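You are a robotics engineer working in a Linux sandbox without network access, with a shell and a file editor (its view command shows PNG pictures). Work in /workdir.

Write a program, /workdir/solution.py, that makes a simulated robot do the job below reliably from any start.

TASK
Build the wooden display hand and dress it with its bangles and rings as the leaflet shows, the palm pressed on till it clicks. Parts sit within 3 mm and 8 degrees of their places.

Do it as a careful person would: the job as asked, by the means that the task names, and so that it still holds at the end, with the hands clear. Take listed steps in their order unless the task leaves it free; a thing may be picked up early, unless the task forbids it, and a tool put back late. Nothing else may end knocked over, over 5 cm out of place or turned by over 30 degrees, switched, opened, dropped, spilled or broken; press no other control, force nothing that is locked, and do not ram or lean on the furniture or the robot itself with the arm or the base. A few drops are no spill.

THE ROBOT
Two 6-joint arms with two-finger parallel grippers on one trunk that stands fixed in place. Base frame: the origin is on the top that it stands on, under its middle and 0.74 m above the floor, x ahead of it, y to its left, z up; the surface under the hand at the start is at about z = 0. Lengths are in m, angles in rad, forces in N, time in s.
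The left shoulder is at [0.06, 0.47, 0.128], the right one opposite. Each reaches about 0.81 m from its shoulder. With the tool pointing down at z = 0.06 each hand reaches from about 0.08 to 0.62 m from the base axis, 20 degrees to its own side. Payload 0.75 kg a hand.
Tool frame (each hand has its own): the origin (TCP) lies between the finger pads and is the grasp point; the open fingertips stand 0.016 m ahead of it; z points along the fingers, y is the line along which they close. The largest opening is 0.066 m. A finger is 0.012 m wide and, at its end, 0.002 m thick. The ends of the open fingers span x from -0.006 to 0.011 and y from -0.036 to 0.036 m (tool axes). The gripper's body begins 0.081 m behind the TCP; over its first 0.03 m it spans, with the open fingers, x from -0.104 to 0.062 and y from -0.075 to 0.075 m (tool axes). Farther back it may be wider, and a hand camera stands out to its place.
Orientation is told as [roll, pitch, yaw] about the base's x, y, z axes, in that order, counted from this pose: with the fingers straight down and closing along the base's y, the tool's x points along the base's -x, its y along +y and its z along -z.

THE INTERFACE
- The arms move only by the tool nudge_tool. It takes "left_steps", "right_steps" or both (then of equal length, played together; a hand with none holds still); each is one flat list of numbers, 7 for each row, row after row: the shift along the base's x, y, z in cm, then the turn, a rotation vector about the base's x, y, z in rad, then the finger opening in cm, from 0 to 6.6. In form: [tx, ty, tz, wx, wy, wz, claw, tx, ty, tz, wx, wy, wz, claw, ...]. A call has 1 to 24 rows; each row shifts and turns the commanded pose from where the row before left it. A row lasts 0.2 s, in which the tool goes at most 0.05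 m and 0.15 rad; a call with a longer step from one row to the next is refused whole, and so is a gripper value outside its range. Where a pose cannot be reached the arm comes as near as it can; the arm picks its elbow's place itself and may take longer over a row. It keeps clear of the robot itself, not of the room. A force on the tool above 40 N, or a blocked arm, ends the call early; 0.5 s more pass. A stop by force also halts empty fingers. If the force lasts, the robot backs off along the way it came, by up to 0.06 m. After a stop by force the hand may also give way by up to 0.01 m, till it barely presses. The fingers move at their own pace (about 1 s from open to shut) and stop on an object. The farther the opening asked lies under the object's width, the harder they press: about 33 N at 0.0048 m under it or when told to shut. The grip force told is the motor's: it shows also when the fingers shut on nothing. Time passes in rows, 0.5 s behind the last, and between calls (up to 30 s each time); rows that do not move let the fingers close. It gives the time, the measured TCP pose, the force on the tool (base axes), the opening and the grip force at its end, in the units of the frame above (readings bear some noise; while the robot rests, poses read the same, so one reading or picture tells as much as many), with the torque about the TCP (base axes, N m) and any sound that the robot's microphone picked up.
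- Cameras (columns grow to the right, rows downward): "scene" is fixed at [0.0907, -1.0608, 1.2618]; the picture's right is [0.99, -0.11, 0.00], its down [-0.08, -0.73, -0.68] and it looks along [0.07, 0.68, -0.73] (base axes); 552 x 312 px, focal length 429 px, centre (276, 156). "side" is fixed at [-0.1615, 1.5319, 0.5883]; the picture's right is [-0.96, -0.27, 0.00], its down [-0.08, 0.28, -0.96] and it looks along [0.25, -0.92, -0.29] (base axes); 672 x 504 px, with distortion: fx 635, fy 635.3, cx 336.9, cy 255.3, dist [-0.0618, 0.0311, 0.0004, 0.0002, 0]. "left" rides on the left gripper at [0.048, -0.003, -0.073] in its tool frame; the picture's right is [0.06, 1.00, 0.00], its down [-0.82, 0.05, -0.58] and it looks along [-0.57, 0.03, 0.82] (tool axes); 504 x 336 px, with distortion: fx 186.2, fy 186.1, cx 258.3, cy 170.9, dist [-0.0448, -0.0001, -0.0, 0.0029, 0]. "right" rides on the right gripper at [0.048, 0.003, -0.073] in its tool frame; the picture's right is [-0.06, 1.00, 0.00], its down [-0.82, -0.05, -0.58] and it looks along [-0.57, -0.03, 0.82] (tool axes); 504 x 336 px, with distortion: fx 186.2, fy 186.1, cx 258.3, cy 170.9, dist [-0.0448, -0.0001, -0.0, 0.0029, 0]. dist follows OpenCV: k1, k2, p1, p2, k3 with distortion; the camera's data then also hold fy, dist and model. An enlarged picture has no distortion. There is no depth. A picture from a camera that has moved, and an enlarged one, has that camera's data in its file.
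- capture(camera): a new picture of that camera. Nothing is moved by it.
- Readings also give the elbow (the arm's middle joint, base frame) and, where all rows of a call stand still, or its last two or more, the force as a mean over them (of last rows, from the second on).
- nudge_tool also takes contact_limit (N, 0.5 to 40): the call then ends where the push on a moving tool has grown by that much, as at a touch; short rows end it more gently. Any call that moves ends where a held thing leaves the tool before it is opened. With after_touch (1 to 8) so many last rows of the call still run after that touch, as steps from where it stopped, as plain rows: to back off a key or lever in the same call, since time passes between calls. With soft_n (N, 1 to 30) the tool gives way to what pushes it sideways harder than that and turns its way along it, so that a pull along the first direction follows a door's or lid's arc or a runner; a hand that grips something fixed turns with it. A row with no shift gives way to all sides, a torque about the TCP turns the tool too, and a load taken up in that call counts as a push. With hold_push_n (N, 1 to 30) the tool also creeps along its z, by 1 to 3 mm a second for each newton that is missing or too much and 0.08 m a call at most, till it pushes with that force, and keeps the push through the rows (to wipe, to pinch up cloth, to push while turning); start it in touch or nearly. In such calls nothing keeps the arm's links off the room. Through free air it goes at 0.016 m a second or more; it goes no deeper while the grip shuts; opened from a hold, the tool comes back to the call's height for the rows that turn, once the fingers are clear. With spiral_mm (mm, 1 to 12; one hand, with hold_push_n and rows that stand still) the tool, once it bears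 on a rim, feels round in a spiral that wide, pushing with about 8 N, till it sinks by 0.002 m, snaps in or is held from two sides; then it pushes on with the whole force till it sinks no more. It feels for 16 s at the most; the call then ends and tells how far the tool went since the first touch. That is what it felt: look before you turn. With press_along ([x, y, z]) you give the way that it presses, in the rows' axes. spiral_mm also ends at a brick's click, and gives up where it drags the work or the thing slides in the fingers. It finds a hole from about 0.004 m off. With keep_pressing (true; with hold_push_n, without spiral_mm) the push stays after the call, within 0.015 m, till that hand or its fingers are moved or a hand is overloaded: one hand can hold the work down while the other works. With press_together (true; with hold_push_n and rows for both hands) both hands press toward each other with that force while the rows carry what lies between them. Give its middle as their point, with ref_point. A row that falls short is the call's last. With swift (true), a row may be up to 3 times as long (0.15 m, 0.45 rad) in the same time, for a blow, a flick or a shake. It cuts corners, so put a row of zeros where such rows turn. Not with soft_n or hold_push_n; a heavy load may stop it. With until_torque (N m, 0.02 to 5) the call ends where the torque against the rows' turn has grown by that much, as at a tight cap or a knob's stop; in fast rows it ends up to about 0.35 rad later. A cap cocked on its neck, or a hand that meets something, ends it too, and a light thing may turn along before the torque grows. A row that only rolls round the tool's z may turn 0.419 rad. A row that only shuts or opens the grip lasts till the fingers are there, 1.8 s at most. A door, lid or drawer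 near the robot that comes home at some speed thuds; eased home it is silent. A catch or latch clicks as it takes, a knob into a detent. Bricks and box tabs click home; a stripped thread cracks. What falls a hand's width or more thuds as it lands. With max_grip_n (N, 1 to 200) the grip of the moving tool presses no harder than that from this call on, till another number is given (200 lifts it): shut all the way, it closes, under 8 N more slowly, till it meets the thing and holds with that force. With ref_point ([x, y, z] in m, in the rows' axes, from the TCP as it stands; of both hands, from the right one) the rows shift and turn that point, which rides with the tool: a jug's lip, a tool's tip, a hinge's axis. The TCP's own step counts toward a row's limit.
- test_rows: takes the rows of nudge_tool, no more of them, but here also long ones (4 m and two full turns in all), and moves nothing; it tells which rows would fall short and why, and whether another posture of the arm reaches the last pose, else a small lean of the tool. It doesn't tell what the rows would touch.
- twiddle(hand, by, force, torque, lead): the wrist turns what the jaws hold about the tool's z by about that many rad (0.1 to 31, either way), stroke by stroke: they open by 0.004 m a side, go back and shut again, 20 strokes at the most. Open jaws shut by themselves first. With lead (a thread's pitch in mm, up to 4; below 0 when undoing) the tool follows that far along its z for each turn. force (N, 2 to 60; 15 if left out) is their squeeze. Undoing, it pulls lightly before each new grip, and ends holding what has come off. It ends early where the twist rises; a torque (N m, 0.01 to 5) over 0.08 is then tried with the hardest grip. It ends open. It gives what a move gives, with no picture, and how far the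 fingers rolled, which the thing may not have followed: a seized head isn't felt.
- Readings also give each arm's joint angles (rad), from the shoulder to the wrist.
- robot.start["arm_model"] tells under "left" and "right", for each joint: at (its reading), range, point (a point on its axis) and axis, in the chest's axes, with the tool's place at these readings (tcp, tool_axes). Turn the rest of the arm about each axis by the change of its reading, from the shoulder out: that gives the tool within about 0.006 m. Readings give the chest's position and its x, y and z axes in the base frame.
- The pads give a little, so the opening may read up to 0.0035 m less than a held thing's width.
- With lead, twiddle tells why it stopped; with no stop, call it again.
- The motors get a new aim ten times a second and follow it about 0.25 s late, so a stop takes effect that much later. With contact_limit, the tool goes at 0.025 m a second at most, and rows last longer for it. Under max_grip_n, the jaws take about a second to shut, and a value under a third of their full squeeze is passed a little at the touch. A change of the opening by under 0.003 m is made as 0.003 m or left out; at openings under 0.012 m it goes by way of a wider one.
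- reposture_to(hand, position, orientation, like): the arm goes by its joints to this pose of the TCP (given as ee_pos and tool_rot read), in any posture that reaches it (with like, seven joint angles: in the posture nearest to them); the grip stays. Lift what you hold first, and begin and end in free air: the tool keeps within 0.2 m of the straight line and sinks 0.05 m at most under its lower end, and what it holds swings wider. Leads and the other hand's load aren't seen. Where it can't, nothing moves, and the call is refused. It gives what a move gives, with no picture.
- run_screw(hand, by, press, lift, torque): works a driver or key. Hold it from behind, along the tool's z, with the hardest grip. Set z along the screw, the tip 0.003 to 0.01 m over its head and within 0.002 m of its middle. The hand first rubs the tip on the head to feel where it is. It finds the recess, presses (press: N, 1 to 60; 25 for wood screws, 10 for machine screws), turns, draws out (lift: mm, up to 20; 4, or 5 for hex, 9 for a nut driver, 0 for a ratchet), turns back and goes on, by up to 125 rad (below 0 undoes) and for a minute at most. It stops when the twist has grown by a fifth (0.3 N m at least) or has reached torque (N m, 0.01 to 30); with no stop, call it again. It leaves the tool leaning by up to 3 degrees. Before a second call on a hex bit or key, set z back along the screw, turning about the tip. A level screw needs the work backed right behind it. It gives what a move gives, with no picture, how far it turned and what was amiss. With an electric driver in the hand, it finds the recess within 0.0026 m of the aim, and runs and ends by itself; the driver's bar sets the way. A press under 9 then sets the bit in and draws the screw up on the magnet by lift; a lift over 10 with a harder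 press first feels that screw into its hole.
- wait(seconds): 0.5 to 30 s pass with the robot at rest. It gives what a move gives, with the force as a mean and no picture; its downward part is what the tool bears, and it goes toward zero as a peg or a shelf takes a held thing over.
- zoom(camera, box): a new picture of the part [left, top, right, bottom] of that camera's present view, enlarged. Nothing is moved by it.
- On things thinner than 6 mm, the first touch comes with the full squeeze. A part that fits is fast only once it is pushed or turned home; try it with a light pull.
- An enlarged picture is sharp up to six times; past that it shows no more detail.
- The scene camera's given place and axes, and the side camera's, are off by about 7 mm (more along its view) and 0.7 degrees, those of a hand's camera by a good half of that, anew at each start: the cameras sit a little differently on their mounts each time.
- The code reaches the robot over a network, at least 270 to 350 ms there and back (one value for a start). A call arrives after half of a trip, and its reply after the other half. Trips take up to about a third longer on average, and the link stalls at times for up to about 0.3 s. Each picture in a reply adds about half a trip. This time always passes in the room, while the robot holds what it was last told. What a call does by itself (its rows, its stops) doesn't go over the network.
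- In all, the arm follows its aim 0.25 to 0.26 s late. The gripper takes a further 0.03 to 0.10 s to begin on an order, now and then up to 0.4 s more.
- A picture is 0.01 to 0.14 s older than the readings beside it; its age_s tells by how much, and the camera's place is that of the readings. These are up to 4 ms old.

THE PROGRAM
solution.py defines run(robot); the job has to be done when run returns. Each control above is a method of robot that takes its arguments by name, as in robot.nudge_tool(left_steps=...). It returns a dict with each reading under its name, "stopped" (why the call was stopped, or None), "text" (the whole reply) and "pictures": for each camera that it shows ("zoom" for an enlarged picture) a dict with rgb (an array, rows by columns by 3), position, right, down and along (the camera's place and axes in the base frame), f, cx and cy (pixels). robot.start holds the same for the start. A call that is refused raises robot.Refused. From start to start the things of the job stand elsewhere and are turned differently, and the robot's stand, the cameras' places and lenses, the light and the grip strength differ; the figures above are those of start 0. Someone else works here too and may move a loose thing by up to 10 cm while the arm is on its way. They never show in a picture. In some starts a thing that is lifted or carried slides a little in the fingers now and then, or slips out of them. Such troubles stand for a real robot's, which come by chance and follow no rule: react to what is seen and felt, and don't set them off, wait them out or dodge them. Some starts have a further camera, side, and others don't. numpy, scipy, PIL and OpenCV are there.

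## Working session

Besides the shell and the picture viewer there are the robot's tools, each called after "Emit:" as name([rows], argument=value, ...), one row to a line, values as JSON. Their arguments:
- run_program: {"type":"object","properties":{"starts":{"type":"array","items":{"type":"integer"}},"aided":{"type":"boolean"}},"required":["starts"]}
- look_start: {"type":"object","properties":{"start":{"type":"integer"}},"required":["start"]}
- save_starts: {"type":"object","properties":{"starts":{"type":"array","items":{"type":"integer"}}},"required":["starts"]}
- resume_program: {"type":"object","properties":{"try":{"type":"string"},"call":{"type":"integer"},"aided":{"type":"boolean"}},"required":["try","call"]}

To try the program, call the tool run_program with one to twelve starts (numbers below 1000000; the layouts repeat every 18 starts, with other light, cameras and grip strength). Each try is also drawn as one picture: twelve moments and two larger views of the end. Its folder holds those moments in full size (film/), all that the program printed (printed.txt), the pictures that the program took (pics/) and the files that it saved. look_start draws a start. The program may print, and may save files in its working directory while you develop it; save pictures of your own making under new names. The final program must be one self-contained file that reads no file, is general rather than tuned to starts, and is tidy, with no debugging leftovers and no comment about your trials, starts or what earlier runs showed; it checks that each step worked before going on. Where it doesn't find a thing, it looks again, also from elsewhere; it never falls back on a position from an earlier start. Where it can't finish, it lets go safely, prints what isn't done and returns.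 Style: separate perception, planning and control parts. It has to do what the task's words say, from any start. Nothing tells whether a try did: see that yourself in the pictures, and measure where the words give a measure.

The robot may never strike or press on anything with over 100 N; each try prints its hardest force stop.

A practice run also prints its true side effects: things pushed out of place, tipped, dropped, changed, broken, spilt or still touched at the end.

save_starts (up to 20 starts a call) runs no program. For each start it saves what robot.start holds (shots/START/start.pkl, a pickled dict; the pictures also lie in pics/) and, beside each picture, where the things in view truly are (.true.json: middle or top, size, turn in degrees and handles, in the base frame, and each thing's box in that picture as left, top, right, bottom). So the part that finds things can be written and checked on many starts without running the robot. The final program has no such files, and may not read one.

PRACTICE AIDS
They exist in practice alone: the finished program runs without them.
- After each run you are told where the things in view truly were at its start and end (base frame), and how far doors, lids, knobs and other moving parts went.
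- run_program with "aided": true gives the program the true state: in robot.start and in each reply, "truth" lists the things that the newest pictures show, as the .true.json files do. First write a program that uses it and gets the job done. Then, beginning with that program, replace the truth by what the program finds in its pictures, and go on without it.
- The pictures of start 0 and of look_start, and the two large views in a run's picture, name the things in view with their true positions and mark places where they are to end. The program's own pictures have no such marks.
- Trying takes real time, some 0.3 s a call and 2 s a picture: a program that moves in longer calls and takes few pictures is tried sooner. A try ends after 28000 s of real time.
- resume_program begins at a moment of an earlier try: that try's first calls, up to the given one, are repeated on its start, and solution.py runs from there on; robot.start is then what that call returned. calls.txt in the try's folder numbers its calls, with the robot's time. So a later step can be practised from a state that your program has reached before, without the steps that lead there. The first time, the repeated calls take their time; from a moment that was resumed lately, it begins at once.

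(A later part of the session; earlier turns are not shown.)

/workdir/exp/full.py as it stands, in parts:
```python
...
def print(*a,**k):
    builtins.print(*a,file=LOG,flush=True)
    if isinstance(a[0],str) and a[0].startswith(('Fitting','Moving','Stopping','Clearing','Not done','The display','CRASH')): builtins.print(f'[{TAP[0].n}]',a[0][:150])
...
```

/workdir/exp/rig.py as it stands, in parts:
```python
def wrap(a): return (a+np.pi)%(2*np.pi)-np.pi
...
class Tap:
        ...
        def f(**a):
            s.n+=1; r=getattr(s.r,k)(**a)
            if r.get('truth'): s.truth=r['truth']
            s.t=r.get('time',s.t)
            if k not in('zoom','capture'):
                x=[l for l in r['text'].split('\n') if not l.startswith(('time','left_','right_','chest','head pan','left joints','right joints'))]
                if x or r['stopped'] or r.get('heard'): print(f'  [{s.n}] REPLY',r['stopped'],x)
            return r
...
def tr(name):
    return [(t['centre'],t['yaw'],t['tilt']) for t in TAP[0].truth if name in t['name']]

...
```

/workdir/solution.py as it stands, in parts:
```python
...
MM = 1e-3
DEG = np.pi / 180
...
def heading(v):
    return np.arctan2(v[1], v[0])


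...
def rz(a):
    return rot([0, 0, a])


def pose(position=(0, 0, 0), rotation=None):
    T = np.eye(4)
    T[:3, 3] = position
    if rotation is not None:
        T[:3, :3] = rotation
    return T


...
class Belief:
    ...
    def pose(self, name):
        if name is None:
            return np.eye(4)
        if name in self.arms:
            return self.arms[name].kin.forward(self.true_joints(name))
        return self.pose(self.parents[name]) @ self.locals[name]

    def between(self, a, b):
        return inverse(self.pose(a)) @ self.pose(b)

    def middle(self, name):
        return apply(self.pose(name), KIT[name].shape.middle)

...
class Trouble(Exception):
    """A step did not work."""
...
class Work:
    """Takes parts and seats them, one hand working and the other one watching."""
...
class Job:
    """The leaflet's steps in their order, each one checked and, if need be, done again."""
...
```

View /workdir/tmp/m.png

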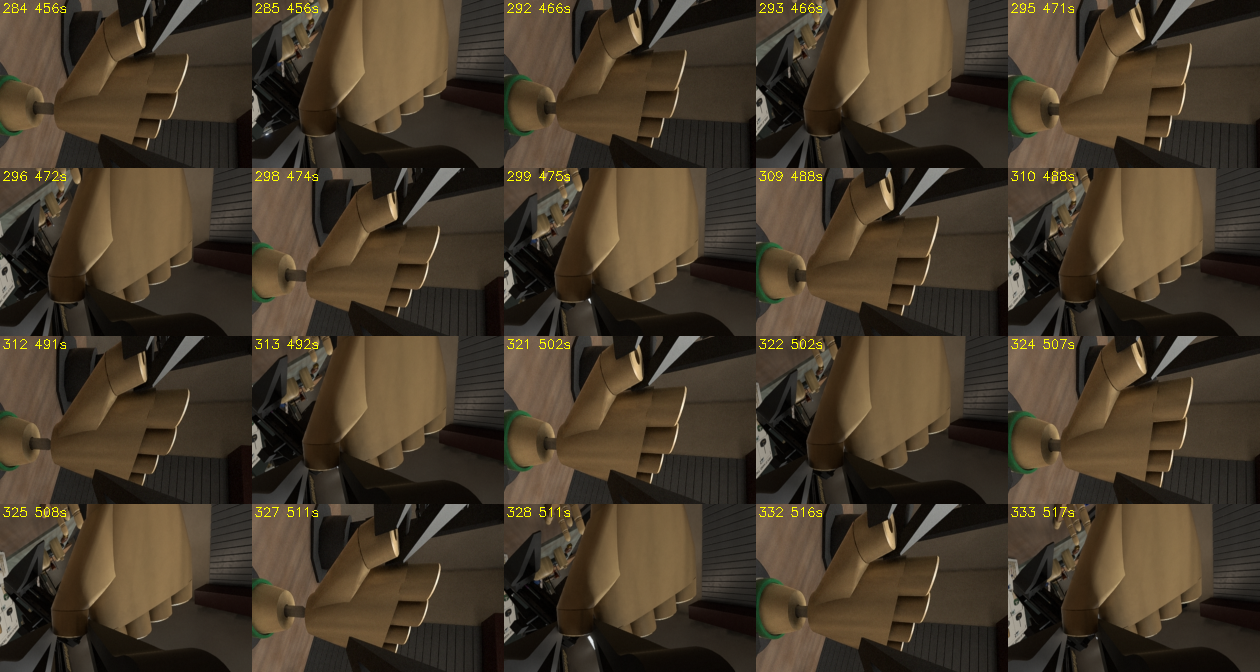

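```bash
cd /workdir && cat exp/rig.py exp/full.py lg.sh build.sh
```

```text
def wrap(a): return (a+np.pi)%(2*np.pi)-np.pi
import pickle, time, sys
np.set_printoptions(precision=1,suppress=True,linewidth=170)
_src=open('/workdir/dev.py').read()
exec(_src[_src.index('def truth_scene'):_src.index('def fit_group')])
def fmt(T): 
    d=pose_twist(T); return f"{(d[:3]/MM).round(1)} {(d[3:]/DEG).round(1)}"
class Tap:
    """dev wrapper: counts calls, keeps truth, prints unusual reply lines"""
    def __init__(s,robot): s.r=robot; s.start=robot.start; s.Refused=robot.Refused; s.n=0; s.truth=robot.start.get('truth'); s.t=0
    def __getattr__(s,k):
        def f(**a):
            s.n+=1; r=getattr(s.r,k)(**a)
            if r.get('truth'): s.truth=r['truth']
            s.t=r.get('time',s.t)
            if k not in('zoom','capture'):
                x=[l for l in r['text'].split('\n') if not l.startswith(('time','left_','right_','chest','head pan','left joints','right joints'))]
                if x or r['stopped'] or r.get('heard'): print(f'  [{s.n}] REPLY',r['stopped'],x)
            return r
        return f
_absorb=Belief.absorb; _fitinit=Fit.__init__; _pic=Eyes.picture; TAP=[None]; SHOTS=[]
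def _p(self,side,*a,**k):
    flush(); p=_pic(self,side,*a,**k); p.n=TAP[0].n; SHOTS.append((p,[])); return p
def _f(self,picture,shape,*a,**k):
    _fitinit(self,picture,shape,*a,**k); self.used=False
    if SHOTS and SHOTS[-1][0] is picture: SHOTS[-1][1].append(self)
def _a(self,name,fit):
    fit.used=True; _absorb(self,name,fit)
_confirm=Eyes.accept
def _c(self,name,f,least):
    r=_confirm(self,name,f,least); picture=f.picture
    if f.share>0.05: print(f"    [{picture.n}] {picture.camera[0]} {name}: {'ok' if r else 'NO'} sup {f.support:.2f} sh {f.share:.2f} sur {f.surprise:.1f} d {(f.twist[:3]/MM).round(1)} -> {fmt(self.belief.locals[name])}")
    return r
_track=Eyes.track
def _t(self,picture,name):
    c=self.belief.cov.copy(); f=_track(self,picture,name)
    if not np.allclose(c,self.belief.cov,atol=1e-12): print(f'    [{picture.n}] MOVED {name}')
    return f
def flush():
    while SHOTS:
        p,fits=SHOTS.pop(); im=p.rgb.copy()
        for f in fits:
            if len(f.outline) and (f.used or len(fits)<8):
                for x,w in zip(f.outline.at(f.placed)[1],np.resize(getattr(f,'weights',[0]),len(f.outline))):
                    if p.holds(x): im[int(x[1]+.5),int(x[0]+.5)]=((0,255,255) if w>0.4 else (0,0,255)) if f.used else (255,0,255)
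        cv2.imwrite(f'v{p.n:04d}.png',im[...,::-1])
Eyes.picture=_p; Fit.__init__=_f; Belief.absorb=_a; Eyes.accept=_c; Eyes.track=_t
def all_truth(robot):
    import glob; sys.path.insert(0,'/workdir'); from truth_all import things
    have=[int(d.split('/')[-1]) for d in glob.glob('/workdir/shots/*')]; T=list(robot.start['truth'])
    same=lambda t,u:u['name']==t['name'] and norm(np.array(u['centre'])-t['centre'])<0.006
    lay=max(range(18),key=lambda s:sum(any(same(t,u) for u in T) for t in things(s)))
    for s in have:
        if s%18==lay:
            for t in things(s):
                if not any(same(t,u) for u in T): T.append(t)
    return T
def rig(robot):
    robot=TAP[0]=Tap(robot); arms={}
    for s in('left','right'): arms[s]=Arm(robot,s,arms)
    B=Belief(arms); return robot,arms,B,Eyes(robot,arms,B),Hands(arms,B)
def seed(B,truth):
    S=truth_scene(truth); flat=spread((3,3,0.1),(0.05,0.05,2))
    get=lambda n:[T for a,T,m in S if m==n]
    for k,n in (('foot','display foot'),('wrist','wooden wrist'),('palm','wooden palm'),('thumb','wooden thumb')): B.put(k,None,get(n)[0],flat)
    B.loosen('palm',spread(0.7,0.7))
    for k,T in zip(BANGLES,get('resin bangle')): B.put(k,None,T,flat)
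    B.put('board',None,get('long wooden finger')[0]@pose((0,-.0335,-.022)),flat)
    for k,i in (('index',0),('little',1),('middle',2),('third',4)): B.put(k,'board',pose(np.array(BOARD_HOLES[i])*MM),spread((.4,.4,.2),(1,1,0)))
    for (k,_,_),p in zip(RINGS,BOARD_POSTS): B.put(k,'board',pose(np.array(p)*MM),spread((.5,.5,.2),.2))
    for t in truth:
        if t['name']=='leaflet': B.put('leaflet',None,pose((*t['centre'][:2],0),rz(t['yaw']*DEG)),flat)
def tr(name):
    return [(t['centre'],t['yaw'],t['tilt']) for t in TAP[0].truth if name in t['name']]

_send=Arm.send; MOVES=[]
def _s(self,aims,**o):
    r=_send(self,aims,**o); lead=self.kin.solve(self.aim)-self.joints
    MOVES.append(dict(n=TAP[0].n,side=self.side,aim=self.aim,q=self.joints,F=self.force,leads=np.array([self.friction.lead(self.joints,k*np.ones(6)) for k in(-1,1)])))
    who=[f.name for f in __import__('traceback').extract_stack()[-6:-1] if f.name not in('follow','send','run','<module>')]
    print(f"  [{TAP[0].n}] {TAP[0].t:.0f}s {self.side[0]} {'.'.join(who[-3:])} rows {len(aims)} F {self.force} lead {(lead*1e3).round().astype(int)} op {self.opening*1e3:.1f}")
    return r
Arm.send=_s
if 'Work' in globals():
    _sight=Work.sight
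    def _si(self,side,name,*a,**k):
        o0=seat_offset(self.belief,name); r=_sight(self,side,name,*a,**k); o=seat_offset(self.belief,name)
        print(f'  OFFSET {name} before {(o0[0]/MM).round(1)} now {(o[0]/MM).round(1)} tilt {o[1]/DEG:.1f} entry {SEATS[name].entry/MM:.0f}'); return r
    Work.sight=_si

class _P(pickle.Pickler):
    def persistent_id(s,o):
        if isinstance(o,Tap): return 'robot'
        if isinstance(o,type) and globals().get(o.__name__) is o and o.__module__==Tap.__module__: return o.__name__
class _U(pickle.Unpickler):
    def persistent_load(s,k): return TAP[0] if k=='robot' else globals()[k]
def save(obj):
    flush(); _P(open(f'state{TAP[0].n}.pkl','wb')).dump((TAP[0].n,obj)); print('STATE',TAP[0].n)
def restore(robot,path):
    TAP[0]=Tap(robot); TAP[0].n,obj=_U(open(path,'rb')).load(); return TAP[0],obj

_bg=Finder.best_guess
def _b(self,picture,name,parent,guesses,*a):
    t=time.process_time(); n=len(SHOTS[-1][1]); r=_bg(self,picture,name,parent,guesses,*a); f=r[0]
    if SHOTS[-1][0] is picture: SHOTS[-1][1][n:]=[f]
    if parent!='board': print(f"    [{picture.n}] GUESS {name} x{len(guesses)} sup {f.support:.2f} sh {f.share:.2f} sur {f.surprise:.1f} score {f.score:.0f} at {fmt(self.belief.pose(picture.camera)@f.placed)} {time.process_time()-t:.1f}s")
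    return r
Finder.best_guess=_b
TN={'foot':'display foot','board':'peg board','palm':'wooden palm','wrist':'wooden wrist','thumb':'wooden thumb','index':'medium','third':'medium','middle':'long','little':'short','leaflet':'leaflet','case':'case'}
def compare(B,truth):
    out=[]
    for n in B.things():
        c=[t for t in truth if TN.get(n,n.split()[-1]) in t['name']]
        if c:
            t=min(c,key=lambda t:norm(B.middle(n)-t['centre'])); e=norm((B.middle(n)-t['centre'])[:2]) if n!='leaflet' else norm((B.pose(n)[:3,3]-t['centre'])[:2])
            y=wrap(heading(B.pose(n)[:3,0])-t['yaw']*DEG)/DEG if n in('foot','board','palm','leaflet') else 0
            out.append(f"{n[:4]} {e*1e3:.0f}"+(f"/{y:.0f}" if y else ''))
    return ' '.join(out)
import builtins, traceback
_mount=Job.mount; _slide=Work.slide; _survey=Scout.survey; _run=run; SAID=[]
def _m(self,name):
    print('=====',name); save(self); _mount(self,name); o=seat_offset(self.belief,name)
    print('DONE',name,o[0]/MM,round(o[1]/DEG,1),'TRUE',TAP[0].truth and tr(TN.get(name,name.split()[-1])))
def _sl(self,side,grasp,a,b):
    f=lambda T:f"{(T[:2,3]*1e3).round()} {heading(T[:3,0])/DEG:.0f}"
    print('SLIDE',side,f(a),'->',f(b),'tilt %.0f z %.0f'%(angle_between(grasp.pose[:3,2],-UP)/DEG,grasp.pose[2,3]*1e3)); _slide(self,side,grasp,a,b); print('SLID',f(self.belief.pose('foot')))
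def _su(self):
    _survey(self); print('SURVEYED',TAP[0].n,[f"{n} {(self.belief.middle(n)[:2]*1e3).round()} {heading(self.belief.pose(n)[:3,0])/DEG:.0f}" for n in self.belief.things() if not self.belief.parents[n]],sorted(round(float(v),2) for v in self.finder.redness.values()),[int(self.belief.locals[n][0,3]*1e3) for n in (*FINGERS,'gold ring','silver ring','blue ring')])
Job.mount=_m; Work.slide=_sl; Scout.survey=_su
Job.__getstate__=lambda s:{k:v for k,v in vars(s).items() if k!='troubles'}
LOG=open('log.txt','w')
def print(*a,**k):
    builtins.print(*a,file=LOG,flush=True)
    if isinstance(a[0],str) and a[0].startswith(('Fitting','Moving','Stopping','Clearing','Not done','The display','CRASH')): builtins.print(f'[{TAP[0].n}]',a[0][:150])
def run(robot):
    TAP[0]=Tap(robot)
    try: _run(TAP[0])
    except Exception as e: print(traceback.format_exc()); print('CRASH '+repr(e))
    finally: flush(); pickle.dump(MOVES,open('moves.pkl','wb'))
#!/bin/bash
awk -v a=$2 -v b=$3 'match($0,/\[[0-9]+\]/){n=substr($0,RSTART+1,RLENGTH-2)+0} n>=a&&n<=b' /workdir/runs/$1/log.txt | grep -E "${4:-.}" | cut -c1-135
#!/bin/bash
cd /workdir; cat src/*.py $@ > solution.py; python3 -c "import ast;ast.parse(open('/workdir/solution.py').read())"
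```

```bash
cd /workdir && cat src/70_arm.py src/75_scout.py
```

```text
# ======================================================================================
# Control: one arm
# ======================================================================================

MOST_DRAG = 28.0


class Trouble(Exception):
    """A step did not work."""


def rows_for(step):
    return int(max(norm(step[:3]) / 0.049, norm(step[3:]) / 0.148)) + 1


class Friction:
    """How far each joint's aim has to lead it, for its sag and its friction. A Kalman filter learns it."""

    LOCAL = 0.004

    def __init__(self, kin):
        self.kin, self.pull = kin, np.zeros(3)
        self.values = np.r_[-9, -4, -2.5, -5, -8, 0, 2.3, 7, 8, 1, 2.5, 2.5, 0, 1.9, 0.3, 20, 1, 0, np.zeros(12)] * 1e-3
        self.cov = np.diag(np.r_[0, 1, 1, 5, 5, 0, 1, 3, 3, 1, 1.5, 1.5, 0, 0.6, 0.8, 8, 2, 0,
                                 np.full(6, 1), np.full(6, 4)] * 1e-3) ** 2

    def terms(self, joints, ways):
        """Sag, friction, friction under load, an error of the aim itself, and what holds near this posture alone."""
        burden, J = self.kin.burden(joints, self.pull), self.kin.jacobian(joints)
        J[3:] = self.kin.forward(joints)[:3, :3].T @ J[3:]
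        return np.hstack([np.diag(burden), np.diag(ways), np.diag(ways * np.abs(burden)),
                          np.linalg.solve(J.T @ J + 1e-4 * np.eye(6), J.T), np.eye(6)])

    def doubt_aim(self, deviations):
        self.cov[18:24, 18:24] += np.diag(deviations) ** 2

    def lead(self, joints, ways):
        return self.terms(joints, ways) @ self.values

    def learn(self, joints, ways, lead, travel):
        """The joints that have just moved show the lead which their way needs."""
        self.doubt_aim(spread(0.15, 0.03))
        self.cov[-6:, -6:] += np.eye(6) * self.LOCAL ** 2 * min(travel / 0.5 + 0.01, 1)
        for terms, seen in zip(self.terms(joints, ways)[ways != 0], lead[ways != 0]):
            gap = seen - terms @ self.values
            gain = self.cov @ terms / (terms @ self.cov @ terms + 0.0025 ** 2 + 0.1 * gap ** 2)
            self.values = self.values + gain * gap
            self.cov = self.cov - np.outer(gain, terms @ self.cov)


class Arm:
    """Turns the joints' waypoints into rows and keeps the readings."""

    def __init__(self, robot, side, fellows):
        self.robot, self.side, self.fellows = robot, side, fellows
        self.kin = Kinematics(robot.start["arm_model"][side], np.array(robot.start["chest position"]))
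        self.friction = Friction(self.kin)
        self.read(robot.start)
        self.claw, self.clicks = min(self.opening, OPEN), 0
        self.aim = self.kin.forward(self.joints - (0, 0.010, 0.008, 0, 0, 0))

    def stand_at(self, T):
        self.pose, self.joints = T, self.kin.solve(T)

    def read(self, reply):
        turn = Rotation.from_euler("xyz", reply[self.side + "_tool_rot"]).as_matrix()
        self.stand_at(pose(reply[self.side + "_ee_pos"], turn @ ry(np.pi)))
        self.force = np.array(reply[self.side + "_contact_force"])
        self.opening = reply[self.side + "_opening"]

    def send(self, aims, **options):
        """One call. Returns why it was stopped, if it was. A call that falls short leaves the aim in doubt."""
        rows = []
        for before, aim in zip([self.aim, *aims], aims):
            step = step_between(before, aim)
            n = rows_for(step)
            rows += [*(step[:3] * 100 / n), *(step[3:] / n), self.claw * 100] * n
        reply = self.robot.nudge_tool(**{self.side + "_steps": [round(float(x), 5) for x in rows]}, **options)
        self.aim = aims[-1]
        for arm in self.fellows.values():
            arm.read(reply)
        if reply["stopped"] or "out of reach" in reply["text"]:
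            self.aim = self.kin.forward(self.joints + self.friction.lead(self.joints, np.zeros(6)))
            self.friction.doubt_aim(spread(7, 1.5))
        self.clicks += any(sound in str(reply.get("heard")) for sound in ("snap", "click"))
        return reply["stopped"]

    def grip(self, opening, **options):
        self.claw = float(np.clip(opening, 0, OPEN))
        self.send([self.aim], **options)

    def holds(self):
        return self.claw == 0 and self.opening > 1.2 * MM

    def lead(self):
        return self.kin.solve(self.aim) - self.joints

    def bear(self, pull):
        """Stay in place and pull with about this force."""
        still = np.zeros(6)
        before = self.friction.lead(self.joints, still)
        self.friction.pull = pull
        ways = np.sign(self.friction.lead(self.joints, still) - before) / 2
        self.send([self.kin.forward(self.joints + self.friction.lead(self.joints, ways))] * 2)

    def follow(self, waypoints, rest=1, free=True):
        """One row for each waypoint. A joint that keeps its way keeps at least the lead that it has."""
        start, lead = self.joints, self.lead()
        push = lead - self.friction.lead(start, np.zeros(6))
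        aims, last = [], start
        for joints in waypoints:
            ways = np.sign(joints - last) * (np.abs(joints - last) > 0.0012)
            sag = self.friction.lead(joints, np.zeros(6))
            needed = self.friction.lead(joints, np.ones(6)) - sag
            kept = ways * push * (np.abs(joints - start) < 0.03)
            push = np.where(ways != 0, ways * np.maximum(needed, kept), push)
            last = np.where(ways != 0, joints, last)
            aim, before = self.kin.forward(last + sag + push), aims[-1] if aims else self.aim
            step = step_between(before, aim)
            n = rows_for(step)
            aims += [stepped(before, step * (i + 1) / n) for i in range(n)]
        aims += aims[-1:] * rest
        for part in np.array_split(aims, -(-len(aims) // 24)):
            if stopped := self.send(part):
                raise Trouble(f"the {self.side} arm was {stopped}")
        if free:
            moved = self.joints - (waypoints[-7] if len(waypoints) > 7 else start)
            ways = np.sign(moved) * (np.abs(moved) > 0.005) * (moved * push > 0)
            self.friction.learn(self.joints, ways, self.lead(), np.abs(self.joints - start).max())

    def travel(self, route):
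        """Along a route of joint waypoints, easing in and out."""
        fine = np.vstack([np.linspace(a, b, 25)[1:] for a, b in zip(route, route[1:])])
        fine = np.vstack([route[0], fine])
        poses = [self.kin.forward(joints) for joints in fine]
        steps = np.array([step_between(a, b) for a, b in zip(poses, poses[1:])])
        rows = np.max([norm(steps[:, :3]) / 0.042, norm(steps[:, 3:]) / 0.135,
                       np.abs(np.diff(fine, axis=0)).max(1) / 0.2], 0)
        clock = np.r_[0, np.cumsum(rows)]
        n = int(clock[-1]) + 3
        pace = np.minimum(np.minimum(np.arange(n) + 1, np.arange(n)[::-1] + 0.6) / 2.5, 1)
        marks = np.cumsum(pace) / pace.sum() * clock[-1]
        self.follow(np.array([np.interp(marks, clock, column) for column in fine.T]).T)


class Hands:
    """Moves the hands to true poses, as the belief has them."""

    def __init__(self, arms, belief):
        self.arms, self.belief = arms, belief

    def reading(self, side, joints):
        return joints - self.belief.joint_error(side, joints)

    def go(self, side, joints):
        """By a free path."""
        arm = self.arms[side]
        route = Room(self.belief, side, max(arm.opening, arm.claw)).path(self.belief.true_joints(side), joints)
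        if route is None:
            raise Trouble(f"the {side} arm has no free path")
        arm.travel([self.reading(side, q) for q in route])

    def park(self, side):
        kin = self.arms[side].kin
        y = np.sign(kin.shoulder[1])
        self.go(side, kin.solve(pose(kin.shoulder + (0.22, -0.02 * y, 0.15), tool_axes(-0.1 * y, 0))))

    def reach(self, side, poses):
        """Go to the first of some tool poses, with the other arm out of the way of all of them."""
        joints = [self.arms[side].kin.solve(T) for T in poses]
        way = np.linspace(self.belief.true_joints(side), joints[0], 12)
        room = Room(self.belief, side)
        if any(room.apart(q) < 0.04 for q in (*joints, *way[2:])):
            self.park(other_side(side))
        self.go(side, joints[0])

    def withdraw(self, side):
        """Back an empty hand out of where it is and raise it over the things on the table."""
        kin, room = self.arms[side].kin, Room(self.belief, side)
        here = self.belief.pose(side)
        if room.clearance(kin.solve(here)) < 0.012:
            ways = (here @ STAND_OFF, shifted(here, UP * 0.05))
            self.line(side, max(ways, key=lambda T: room.clearance(kin.solve(T))), 0.008, free=False)
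        here = self.belief.pose(side)
        if here[2, 3] < 0.18:
            raised = kin.solve(shifted(here, UP * (0.2 - here[2, 3])))
            if kin.margin(raised) > 0 and room.clearance(raised) > 0.025:
                self.go(side, raised)
            else:
                self.park(side)

    def line(self, side, goal, pace=0.012, **options):
        """Straight to a pose, by rows of at most this length."""
        arm, start = self.arms[side], self.belief.pose(side)
        step = step_between(start, goal)
        n = int(max(norm(step[:3]) / pace, norm(step[3:]) / (6 * pace))) + 1
        route = [self.reading(side, arm.kin.solve(stepped(start, step * (i + 1) / n))) for i in range(n)]
        arm.follow(route, **options)

    def shift(self, side, shift, pace=0.012, **options):
        self.line(side, shifted(self.belief.pose(side), shift), pace, **options)

    def drag(self, side, goal, lift, force):
        """Straight to a pose against a rubbing load. Returns the force that this seems to need."""
        way = unit((goal - self.belief.pose(side))[:3, 3] * (1, 1, 0))
        self.arms[side].bear(UP * lift + way * force)
        self.line(side, goal, 0.008, rest=0, free=False)
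        lag = (goal - self.belief.pose(side))[:3, 3] @ way
        return np.clip(force + min(300 * lag, MOST_DRAG - norm(self.arms[side].force)), 0, 12)

    def levers(self, side, point):
        """How the joints shift and turn a point that rides on the hand."""
        J = self.arms[side].kin.jacobian(self.belief.true_joints(side))
        J[:3] += np.cross(J[3:].T, self.belief.pose(side)[:3, :3] @ point).T
        return J

    def settle(self, side, goal, point, axis=UP, across=0.5 * MM, along=1.8 * MM, tries=8):
        """Work a point that rides on the hand to its place; the light joints do the fine work."""
        arm = self.arms[side]
        weights = np.eye(6) / (1.3 * DEG)
        weights[:3, :3] = (np.eye(3) - np.outer(axis, axis)) / across + np.outer(axis, axis) / along
        for attempt in range(tries + 1):
            error = weights @ step_between(self.belief.pose(side) @ pose(point), goal @ pose(point))
            if max(norm(error[:3]), norm(error[3:])) < 1 + 0.1 * attempt:
                return True
            if attempt == tries:
                return False
            J = weights @ self.levers(side, point)
            reluctance = np.diag(np.square([120, 150, 120, 30, 30, 30])) / max(1, error @ error / 9)
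            change = np.linalg.solve(J.T @ J + reluctance, J.T @ error)
            arm.follow([arm.joints + np.clip(0.85 * change, -0.08, 0.08)])

    def dip(self, side, goal, point, axis, gap, depth):
        """Enter a hole with the shoulder joint alone, so that no other joint jerks the point aside."""
        way = self.levers(side, point)[:3, 1]
        rate = -way @ axis
        self.settle(side, shifted(goal, -way * gap / rate), point, unit(way))
        gap = (apply(self.belief.pose(side), point) - apply(goal, point)) @ axis
        arm = self.arms[side]
        arm.follow(np.linspace(arm.joints, arm.joints + np.eye(6)[1] * (gap + depth) / rate, 5)[1:], free=False)

    def wiggle(self, side, axes):
        """Circle the aim about the third axis, so that a chamfer slides off the rim that it bears on."""
        arm = self.arms[side]
        circles = [axes @ rz(1.05 * i)[:, 0] * radius for i, radius in enumerate(np.linspace(2, 4.8, 15) * MM)]
        arm.send([shifted(arm.aim, shift) for shift in (*circles, 0, 0)])


# ======================================================================================
# Control: looking around
# ======================================================================================


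class Scout:
    """Brings the hands' cameras to where they see what has to be known."""

    def __init__(self, hands, eyes):
        self.hands, self.eyes, self.belief, self.arms = hands, eyes, eyes.belief, eyes.arms
        self.finder, self.doubted = Finder(self.belief, eyes), []

    def view(self, target, cost, distances, short=0.1, aside=15 * DEG):
        """Bring an empty hand's camera to see a point. Returns its side, or None if neither can."""
        belief = self.belief
        for side, arm in sorted(self.arms.items(), key=lambda item: norm(item[1].kin.shoulder - target)):
            mount = belief.locals[side + " camera"]
            joints = Room(belief, side, OPEN, alone=True).viewpoint(belief.true_joints(side), mount, target, cost,
                                                                    distances, short, aside)
            if joints is None or belief.resting_on(side):
                continue
            goal, arm.claw = arm.kin.forward(joints), OPEN
            if not Room(belief, side).sees((goal @ mount)[:3, 3], target, short):
                self.hands.park(other_side(side))
            self.hands.reach(side, [goal])
            return side
        return None

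    def views(self, target, cost, count, short):
        """Yields the side that sees a point, from a new direction each time."""
        used = []
        for _ in range(count):
            side = self.view(target, lambda way: cost(way) + sum(3 * max(way @ other, 0) ** 4 for other in used),
                             (0.24, 0.3, 0.38), short)
            if side:
                used.append(self.way_to_camera(side, target))
                yield side

    def way_to_camera(self, side, point):
        return unit(self.belief.pose(side + " camera")[:3, 3] - point)

    def watch(self, side, point, axis, poses):
        """Bring the other hand's camera to see a point from the side, across the working hand's own view."""
        belief, mate = self.belief, other_side(side)
        own = unit(np.cross(axis, np.cross(self.way_to_camera(side, point), axis)))
        room = Room(belief, mate, OPEN, reserved=[self.arms[side].kin.solve(T) for T in poses])
        for short in (0.035, 0.055, 0.1):
            joints = room.viewpoint(belief.true_joints(mate), belief.locals[mate + " camera"], point,
                                    lambda way: 2.5 * (way @ own) ** 2 + 2 * abs(way @ axis - 0.35), short=short)
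            if joints is not None:
                self.arms[mate].claw = OPEN
                self.hands.go(mate, joints)
                return
        raise Trouble("there is no free view of the work")

    def scan(self, side):
        """Look for the missing things. A small one counts as found only if another view shows it too."""
        small = [name for name in self.belief.missing if KIT[name].girth < 0.02]
        self.finder.scan(side, Room(self.belief, side))
        for name in small:
            if name in self.belief and not self.still_there(name):
                self.belief.missing.append(name)

    def search(self, around):
        """Look over the table, from a point outward, until no part is missing."""
        for rise, distances in ((0.92, (0.38, 0.44)), (0.75, (0.34, 0.4)), (0.98, (0.28, 0.34))):
            while self.belief.lacks_parts() and (target := self.finder.next_target(around)) is not None:
                if side := self.view(target, lambda way: 4 * abs(way[2] - rise), distances, aside=9 * DEG):
                    self.scan(side)
            if not self.belief.lacks_parts():
                return
            self.finder.start_over()
            self.belief.unsettle()
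        raise Trouble("not found: " + ", ".join(name for name in self.belief.missing if name not in SCENERY))

    def find_leaflet(self):
        for y in (0.22, 0.4, 0.0, -0.25):
            if "leaflet" in self.belief:
                return
            target = np.array([0.52, y, 0.1])
            if side := self.view(target, lambda way: 6 * norm(way - (-0.6, 0, 0.8)), (0.5, 0.56), 0.25):
                self.scan(side)

    def read_board(self):
        for front, rise in ((-1, 0.6), (1, 0.65), (-1, 0.8), (1, 0.45), (-1, 0.45)):
            best = self.belief.pose("board")[:3, :3] @ (0, front * np.sqrt(1 - rise ** 2), rise)
            side = self.view(self.belief.middle("board") + UP * 0.03, lambda way: 4 * norm(way - best), (0.32, 0.38))
            if side and self.finder.read_board(side):
                return side
            if front > 0:
                self.find_anew("board")
        raise Trouble("the fingers and rings on the board could not be told apart")

    def survey(self):
        """Find everything. The thumb comes last, when the fingers that it resembles are known."""
        for side in self.arms:
            self.scan(side)
        self.find_leaflet()
        self.finder.start_over()
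        self.search(np.array([0.25, 0, 0]))
        self.finder.sort_bangles()
        self.finder.miss("leaflet")
        self.find_leaflet()
        side = self.read_board()
        self.finder.miss("thumb")
        self.scan(side)
        self.search(self.belief.middle("board"))

    def find_anew(self, name):
        around = self.belief.middle(name) * (1, 1, 0)
        self.finder.miss(name)
        self.search(around)

    def find_fallen(self, name, last):
        """Look for a part near where it fell: on the board and on the foot, then on the table."""
        belief, finder = self.belief, self.finder
        finder.miss(name)
        for deck in DECKS:
            if KIT[name].girth < 0.02 and norm((belief.middle(deck) - last)[:2]) < 0.2:
                for side in self.views(belief.pose(deck)[:3, 3], lambda way: 8 * abs(way[2] - 0.85), 2, 0.13):
                    if finder.on_deck(side, name, deck, Room(belief, side)) and self.still_there(name):
                        return
                    finder.miss(name)
        self.search(last * (1, 1, 0))

    def still_there(self, name):
        short = KIT[name].shape.radius + 0.02
        sides = self.views(self.belief.middle(name), lambda way: 3 * abs(way[2] - 0.7), 2, short)
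        return any(self.finder.recognise(side, name) for side in sides)

    def make_sure_of(self, name):
        if not self.still_there(name):
            self.find_anew(name)

    def glance(self, side):
        """Before a hand goes down among the things, see that none of them has been moved."""
        gone = self.finder.check(self.eyes.picture(side), Room(self.belief, side))
        self.doubted = [name for name in gone if not self.finder.recognise(side, name)]
        if self.doubted:
            raise Trouble(f"the {self.doubted[0]} is not where it was")

    def settle_doubts(self):
        while self.doubted:
            self.make_sure_of(self.doubted.pop())

    def on_bearer(self, name, sides=()):
        """Whether a part is on its bearer, as those given cameras that see it from the side or else new views show."""
        seat = SEATS[name]
        place = self.belief.pose(seat.bearer) @ seat.pose
        middle, axis = apply(place, KIT[name].shape.middle), place[:3, 2]
        sides = chain([side for side in sides if self.way_to_camera(side, middle) @ axis < 0.6],
                      self.views(middle, lambda way: 4 * abs(way @ axis - 0.35), 2, 0.065))
        return any(self.finder.on_bearer(side, name, seat) for side in sides)
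```

```bash
cd /workdir && cat src/35_kit.py src/55_eyes.py
```

```text
# ======================================================================================
# The things on the table
# ======================================================================================


class Solid:
    """A block with rounded upright edges, or its wall alone, for telling what the arms would touch."""

    def __init__(self, half_x, half_y, low, high, corner=0.0, wall=None, at=np.eye(4)):
        self.local = pose(apply(at, (0, 0, (low + high) / 2)) * MM, at[:3, :3])
        self.sizes = np.array([half_x - corner, half_y - corner, (high - low) / 2, corner, wall or 1e4]) * MM


def drum(radius, low, high, wall=None, at=np.eye(4)):
    return Solid(radius, radius, low, high, radius, wall, at)


class Part:
    """Girth (mm) is the radius of the largest circle inside its outline as it lies on the table."""

    def __init__(self, shape, material, girth, solids):
        self.shape, self.material, self.girth, self.solids = shape, material, girth * MM, solids
        hull = shape.corners[ConvexHull(shape.corners).vertices]
        self.skin = hull[np.unique((hull / 0.009).round(), axis=0, return_index=True)[1]]


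SCENERY = ("leaflet", "case")
BANGLES = ("red bangle", "white bangle", "green bangle")
FINGERS = ("index", "middle", "third", "little")
RINGS = (("gold ring", "index", 0), ("silver ring", "third", 0), ("blue ring", "third", 1))
KIT = {"foot": Part(FOOT, "iron", 62, [drum(66, 0, FOOT_TOP), Solid(6, 2.5, 0, ROD_TOP)]),
       "wrist": Part(WRIST, "wood", 28, [drum(28.5, 0, 58), drum(23, 0, WRIST_TOP)]),
       "palm": Part(PALM, "wood", 38, [Solid(33, 18, 0, 26, 18), Solid(46, 14, 26, 72, 14),
                                       Solid(20, 13, 20, 48, 13, at=pose((-45, 0, 0))),
                                       *[drum(11.5, -20, 0, at=T) for T in SOCKETS.values()]]),
       "board": Part(BOARD, "wood", 46, [Solid(110, 52.5, 0, 5), Solid(110, 19, 0, 22, at=pose((0, 33.5, 0))),
                                         *[drum(10.5, -18, 0, at=pose(p)) for p in BOARD_POSTS]]),
       "leaflet": Part(LEAFLET, "card", 140, [Solid(210, 3, 0, 297, at=LEAFLET_FACE), Solid(210, 97, 0, 4),
                                               Solid(130, 45, 0, 190, at=pose((0, 50, 0)))]),
       "case": Part(CASE, "card", 55, [Solid(84, 60, 0, 70)]),
       **{name: Part(BANGLE, "resin", 34, [drum(34.5, 0, BANGLE_TOP, 4.3)]) for name in BANGLES},
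       **{name: Part(RING, "metal", 11, [drum(11.3, 0, RING_TOP)]) for name, _, _ in RINGS},
       **{name: Part(DIGIT_SHAPES[name], "wood", size[0], [drum(size[0], 0, size[1]), drum(4, -PEG, 0)])
          for name, size in DIGITS.items()}}


# ======================================================================================
# Perception: following the known things
# ======================================================================================

LEAST_SUPPORT = {"leaflet": 0.96, "case": 0.86, **dict.fromkeys(BANGLES, 0.68)}


class Eyes:
    """Takes pictures and keeps the belief in step with them."""

    def __init__(self, robot, arms, belief):
        self.robot, self.arms, self.belief = robot, arms, belief
        self.lenses, self.mounts = {}, {}
        for side, arm in arms.items():
            data = robot.start["pictures"][side]
            self.lenses[side] = data
            self.mounts[side] = inverse(arm.pose) @ camera_pose(data)
            belief.put(side + " camera", side, self.mounts[side], spread(3.5, 0.35))
            belief.put(side + " jaws", side, np.eye(4), spread(0.2, 0.1))

    def picture(self, side, points=None, margin=0.02):
        """A picture of a hand's camera, enlarged around the points if any are given."""
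        lens = self.lenses[side]
        if points is None:
            data = self.robot.capture(camera=side)["pictures"][side]
        else:
            size = np.array(lens["rgb"].shape[1::-1], float)
            seen = apply(inverse(self.belief.pose(side + " camera")), points)
            depth = np.maximum(seen[:, 2:], 0.03)
            rays = np.clip(seen[:, :2] / depth, -2, 2)
            pixels = rays * (1 + lens["dist"][0] * norm(rays)[:, None] ** 2) * lens["f"] + (lens["cx"], lens["cy"])
            pad = margin * lens["f"] / depth
            low, high = np.maximum((pixels - pad).min(0), 0), np.minimum((pixels + pad).max(0), size)
            half = size * np.clip(((high - low) / size).max(), 1 / 5, 0.95) / 2
            middle = np.clip((low + high) / 2, half, size - half)
            box = [round(float(x), 1) for x in (*(middle - half), *(middle + half))]
            data = self.robot.zoom(camera=side, box=box)["pictures"]["zoom"]
        arm, camera, mount = self.arms[side], camera_pose(data), self.mounts[side]
        self.mounts[side] = stepped(mount, 0.15 * step_between(mount, inverse(arm.pose) @ camera))
        arm.stand_at(camera @ inverse(self.mounts[side]))
        self.belief.age()
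        return Picture(data, side + " camera")

    def in_view(self, camera, but=()):
        """All shapes that may hide something, with their poses in the camera."""
        view = inverse(self.belief.pose(camera))
        shapes = [(KIT[name].shape, view @ self.belief.pose(name)) for name in self.belief.things() if name not in but]
        for side, arm in self.arms.items():
            hand = view @ self.belief.pose(side)
            shapes.append((jaws_shape(arm.opening, (72, 65, 52, 0)), hand))
            if camera != side + " camera":
                shapes.append((GRIPPER_BODY, hand))
        return shapes

    def fit(self, picture, name):
        camera = picture.camera
        return Fit(picture, KIT[name].shape, self.belief.between(camera, name), self.belief.doubt(camera, name),
                   self.in_view(camera, [name]))

    def track(self, picture, name):
        """Fit a thing where it is believed, or else where it shows clearly better if it has been moved or has slid."""
        belief, fit = self.belief, self.fit(picture, name)
        if fit.share < 0.3 or fit.support > 0.93 and fit.surprise < 4:
            return fit
        cov, parent = belief.cov.copy(), belief.parents[name]
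        if parent in self.arms:
            belief.loosen(name, spread(3, 5), TIP)
        else:
            belief.loosen(name, spread((1, 1, 0.4), 2) if parent else spread((12, 12, 0.3), (0.2, 0.2, 8)))
        moved = self.fit(picture, name)
        better = moved.score > 1.1 * fit.score or fit.surprise > 4
        if better and moved.support > LEAST_SUPPORT.get(name, 0.85):
            return moved
        belief.cov = cov
        return fit

    def accept(self, name, fit, least):
        seen = fit.support >= least and (fit.share >= 0.15 or len(fit.outline) > 40) and fit.surprise < 7
        if seen:
            self.belief.absorb(name, fit)
        return seen

    def confirm(self, picture, name, least=0.55):
        """Whether the picture shows the thing about where it is believed; if so the belief is sharpened."""
        return self.accept(name, self.track(picture, name), least)

    def follow_stand(self, picture, name):
        """Find a thing and all that it rests on again; they may have given a little."""
        stand = [*self.belief.bearers(name), name]
        self.belief.loosen(stand[0], spread((0.3, 0.3, 0.05), (0.03, 0.03, 0.15)))
        self.belief.loosen(name, spread((0.15, 0.15, 0.03), 0.1))
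        return [self.confirm(picture, thing) for thing in stand][-1]

    def look(self, side, name, margin=0.02, least=0.55):
        """Whether a close picture shows the thing about where it is believed."""
        picture = self.picture(side, apply(self.belief.pose(name), KIT[name].skin), margin)
        return self.confirm(picture, name, least)

    def find_jaws(self, picture, side):
        """Learn how a camera stands to a hand from the jaws in its view."""
        name, camera = side + " jaws", picture.camera
        fit = Fit(picture, jaws_shape(self.arms[side].opening, (42, 0)), self.belief.between(camera, name),
                  self.belief.doubt(camera, name))
        if fit.support > 0.88:
            self.belief.absorb(name, fit)
        return fit.support > 0.88
```

```bash
cd /workdir && cat > exp/palmtruth.py <<'EOF'
_sight2=Work.sight
def _si2(self,side,name,*a,**k):
    r=_sight2(self,side,name,*a,**k)
    if name in('palm','wrist') and TAP[0].truth:
        B=self.belief; p=tr('wooden '+name); f=tr('display foot') or tr('wooden wrist')
        if p and f:
            Rf=rz(f[0][1]*DEG)
            d=Rf.T@(np.array(p[0][0])-f[0][0]); e=B.pose('foot')[:3,:3].T@(B.middle(name)-B.middle('foot'))
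            print(f"  TRUEREL [{TAP[0].n}] {name} true {(d/MM).round(1)} yaw {wrap((p[0][1]-f[0][1])*DEG)/DEG:.1f} tilt {p[0][2]} | belief {(e/MM).round(1)} yaw {heading(B.between('foot',name)[:3,0])/DEG:.1f} | foot yaw true {f[0][1]} belief {heading(B.pose('foot')[:3,0])/DEG:.1f}")
    return r
Work.sight=_si2
_mount2=Job.mount
def _m2(self,name):
    _mount2(self,name)
    if name=='palm': raise Trouble('enough')
Job.mount=_m2
EOF
./build.sh exp/rig.py exp/full.py exp/palmtruth.py
```

```text
(no output)
```

Emit:
run_program(starts=[409,427,445], aided=true)

```text
start 409: the program ran to its end; ended at 530 s after 321 calls; force stops 0; side effects: none; picture: runs/046_start409/film.png
truly, at the start (base frame, m): display foot middle [0.219, -0.151, 0.06], turned 1.0 degrees; wooden wrist middle [0.404, -0.333, 0.038], turned 21.0 degrees; resin bangle middle [0.286, -0.348, 0.008], turned 167.0 degrees; resin bangle middle [0.426, -0.04, 0.008], turned 63.0 degrees; resin bangle middle [0.413, -0.438, 0.008], turned 59.0 degrees; wooden thumb middle [0.256, 0.3, 0.009], turned 168.0 degrees; medium wooden finger middle [0.24, 0.243, 0.049], turned -102.0 degrees; long wooden finger middle [0.222, 0.159, 0.056], turned -102.0 degrees; medium wooden finger middle [0.205, 0.074, 0.049], turned -102.0 degrees; short wooden finger middle [0.231, 0.201, 0.041], turned -102.0 degrees; band ring middle [0.165, 0.17, 0.023], turned -102.0 degrees; band ring middle [0.151, 0.102, 0.023], turned -102.0 degrees; band ring middle [0.179, 0.239, 0.023], turned -102.0 degrees; wooden palm middle [0.437, -0.21, 0.015], turned -169.0 degrees; leaflet middle [0.566, 0.247, 0.133], turned -80.0 degrees; peg board middle [0.19, 0.165, 0.012], turned -102.0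 degrees
truly, at the end (base frame, m): display foot middle [0.298, -0.037, 0.06], turned 169.0 degrees; wooden wrist middle [0.298, -0.035, 0.058], turned 69.0 degrees; resin bangle middle [0.298, -0.035, 0.028], turned 108.0 degrees; resin bangle middle [0.297, -0.035, 0.043], turned 28.0 degrees; resin bangle middle [0.298, -0.036, 0.058], turned 65.0 degrees; wooden thumb middle [0.256, 0.3, 0.009], turned 168.0 degrees; medium wooden finger middle [0.24, 0.243, 0.049], turned -102.0 degrees; long wooden finger middle [0.222, 0.159, 0.056], turned -102.0 degrees; medium wooden finger middle [0.205, 0.074, 0.049], turned -102.0 degrees; short wooden finger middle [0.231, 0.201, 0.041], turned -102.0 degrees; band ring middle [0.165, 0.17, 0.023], turned -102.0 degrees; band ring middle [0.151, 0.102, 0.023], turned -102.0 degrees; band ring middle [0.179, 0.239, 0.023], turned -102.0 degrees; wooden palm middle [0.312, -0.04, 0.141], turned 169.0 degrees; peg board middle [0.19, 0.165, 0.012], turned -102.0 degrees; leaflet middle [0.566, 0.247, 0.133], turned -80.0 degrees
[319] Stopping: enough.
[321] Not done: thumb, index, middle, third, little, gold ring, silver ring, blue ring.

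start 427: the program ran to its end; ended at 553 s after 320 calls; force stops 0; side effects: none; picture: runs/046_start427/film.png
truly, at the start (base frame, m): display foot middle [0.219, -0.151, 0.06], turned 1.0 degrees; wooden wrist middle [0.404, -0.333, 0.038], turned 21.0 degrees; resin bangle middle [0.286, -0.348, 0.008], turned 167.0 degrees; resin bangle middle [0.426, -0.04, 0.008], turned 63.0 degrees; resin bangle middle [0.413, -0.438, 0.008], turned 59.0 degrees; wooden thumb middle [0.256, 0.3, 0.009], turned 168.0 degrees; medium wooden finger middle [0.24, 0.243, 0.049], turned -102.0 degrees; long wooden finger middle [0.222, 0.159, 0.056], turned -102.0 degrees; medium wooden finger middle [0.205, 0.074, 0.049], turned -102.0 degrees; short wooden finger middle [0.231, 0.201, 0.041], turned -102.0 degrees; band ring middle [0.165, 0.17, 0.023], turned -102.0 degrees; band ring middle [0.151, 0.102, 0.023], turned -102.0 degrees; band ring middle [0.179, 0.239, 0.023], turned -102.0 degrees; wooden palm middle [0.437, -0.21, 0.015], turned -169.0 degrees; leaflet middle [0.566, 0.247, 0.133], turned -80.0 degrees; peg board middle [0.19, 0.165, 0.012], turned -102.0 degrees
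truly, at the end (base frame, m): display foot middle [0.237, -0.075, 0.06], turned 166.0 degrees; wooden wrist middle [0.238, -0.075, 0.058], turned 71.0 degrees; resin bangle middle [0.239, -0.074, 0.028], turned 111.0 degrees; resin bangle middle [0.238, -0.076, 0.043], turned 165.0 degrees; resin bangle middle [0.237, -0.075, 0.058], turned -155.0 degrees; wooden thumb middle [0.256, 0.3, 0.009], turned 168.0 degrees; medium wooden finger middle [0.24, 0.243, 0.049], turned -102.0 degrees; long wooden finger middle [0.222, 0.159, 0.056], turned -102.0 degrees; medium wooden finger middle [0.205, 0.074, 0.049], turned -102.0 degrees; short wooden finger middle [0.231, 0.201, 0.041], turned -102.0 degrees; band ring middle [0.165, 0.17, 0.023], turned -102.0 degrees; band ring middle [0.151, 0.102, 0.023], turned -102.0 degrees; band ring middle [0.179, 0.239, 0.023], turned -102.0 degrees; wooden palm middle [0.251, -0.079, 0.141], turned 163.0 degrees; peg board middle [0.19, 0.165, 0.012], turned -102.0 degrees; leaflet middle [0.566, 0.247, 0.133], turned -80.0 degrees
[318] Stopping: enough.
[320] Not done: thumb, index, middle, third, little, gold ring, silver ring, blue ring.

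start 445: the program ran to its end; ended at 508 s after 308 calls; force stops 0; side effects: none; picture: runs/046_start445/film.png
truly, at the start (base frame, m): display foot middle [0.219, -0.151, 0.06], turned 1.0 degrees; wooden wrist middle [0.404, -0.332, 0.038], turned 21.0 degrees; resin bangle middle [0.286, -0.348, 0.008], turned 167.0 degrees; resin bangle middle [0.426, -0.04, 0.008], turned 63.0 degrees; resin bangle middle [0.413, -0.438, 0.008], turned 59.0 degrees; wooden thumb middle [0.255, 0.301, 0.009], turned 168.0 degrees; medium wooden finger middle [0.24, 0.243, 0.049], turned -102.0 degrees; long wooden finger middle [0.222, 0.159, 0.056], turned -102.0 degrees; medium wooden finger middle [0.205, 0.074, 0.049], turned -102.0 degrees; short wooden finger middle [0.231, 0.201, 0.041], turned -102.0 degrees; band ring middle [0.165, 0.17, 0.023], turned -102.0 degrees; band ring middle [0.151, 0.102, 0.023], turned -102.0 degrees; band ring middle [0.179, 0.239, 0.023], turned -102.0 degrees; wooden palm middle [0.437, -0.21, 0.015], turned -169.0 degrees; leaflet middle [0.566, 0.247, 0.133], turned -80.0 degrees; peg board middle [0.19, 0.165, 0.012], turned -102.0 degrees
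truly, at the end (base frame, m): display foot middle [0.273, -0.109, 0.06], turned 89.0 degrees; wooden wrist middle [0.273, -0.11, 0.058], turned 65.0 degrees; resin bangle middle [0.272, -0.11, 0.028], turned -107.0 degrees; resin bangle middle [0.274, -0.11, 0.043], turned 77.0 degrees; resin bangle middle [0.275, -0.11, 0.058], turned 119.0 degrees; wooden thumb middle [0.255, 0.301, 0.009], turned 168.0 degrees; medium wooden finger middle [0.24, 0.243, 0.049], turned -102.0 degrees; long wooden finger middle [0.222, 0.159, 0.056], turned -102.0 degrees; medium wooden finger middle [0.205, 0.074, 0.049], turned -102.0 degrees; short wooden finger middle [0.231, 0.201, 0.041], turned -102.0 degrees; band ring middle [0.165, 0.17, 0.023], turned -102.0 degrees; band ring middle [0.151, 0.102, 0.023], turned -102.0 degrees; band ring middle [0.179, 0.239, 0.023], turned -102.0 degrees; wooden palm middle [0.272, -0.123, 0.141], turned 85.0 degrees; peg board middle [0.19, 0.165, 0.012], turned -102.0 degrees; leaflet middle [0.566, 0.247, 0.133], turned -80.0 degrees
[306] Stopping: enough.
[308] Not done: thumb, index, middle, third, little, gold ring, silver ring, blue ring.
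```

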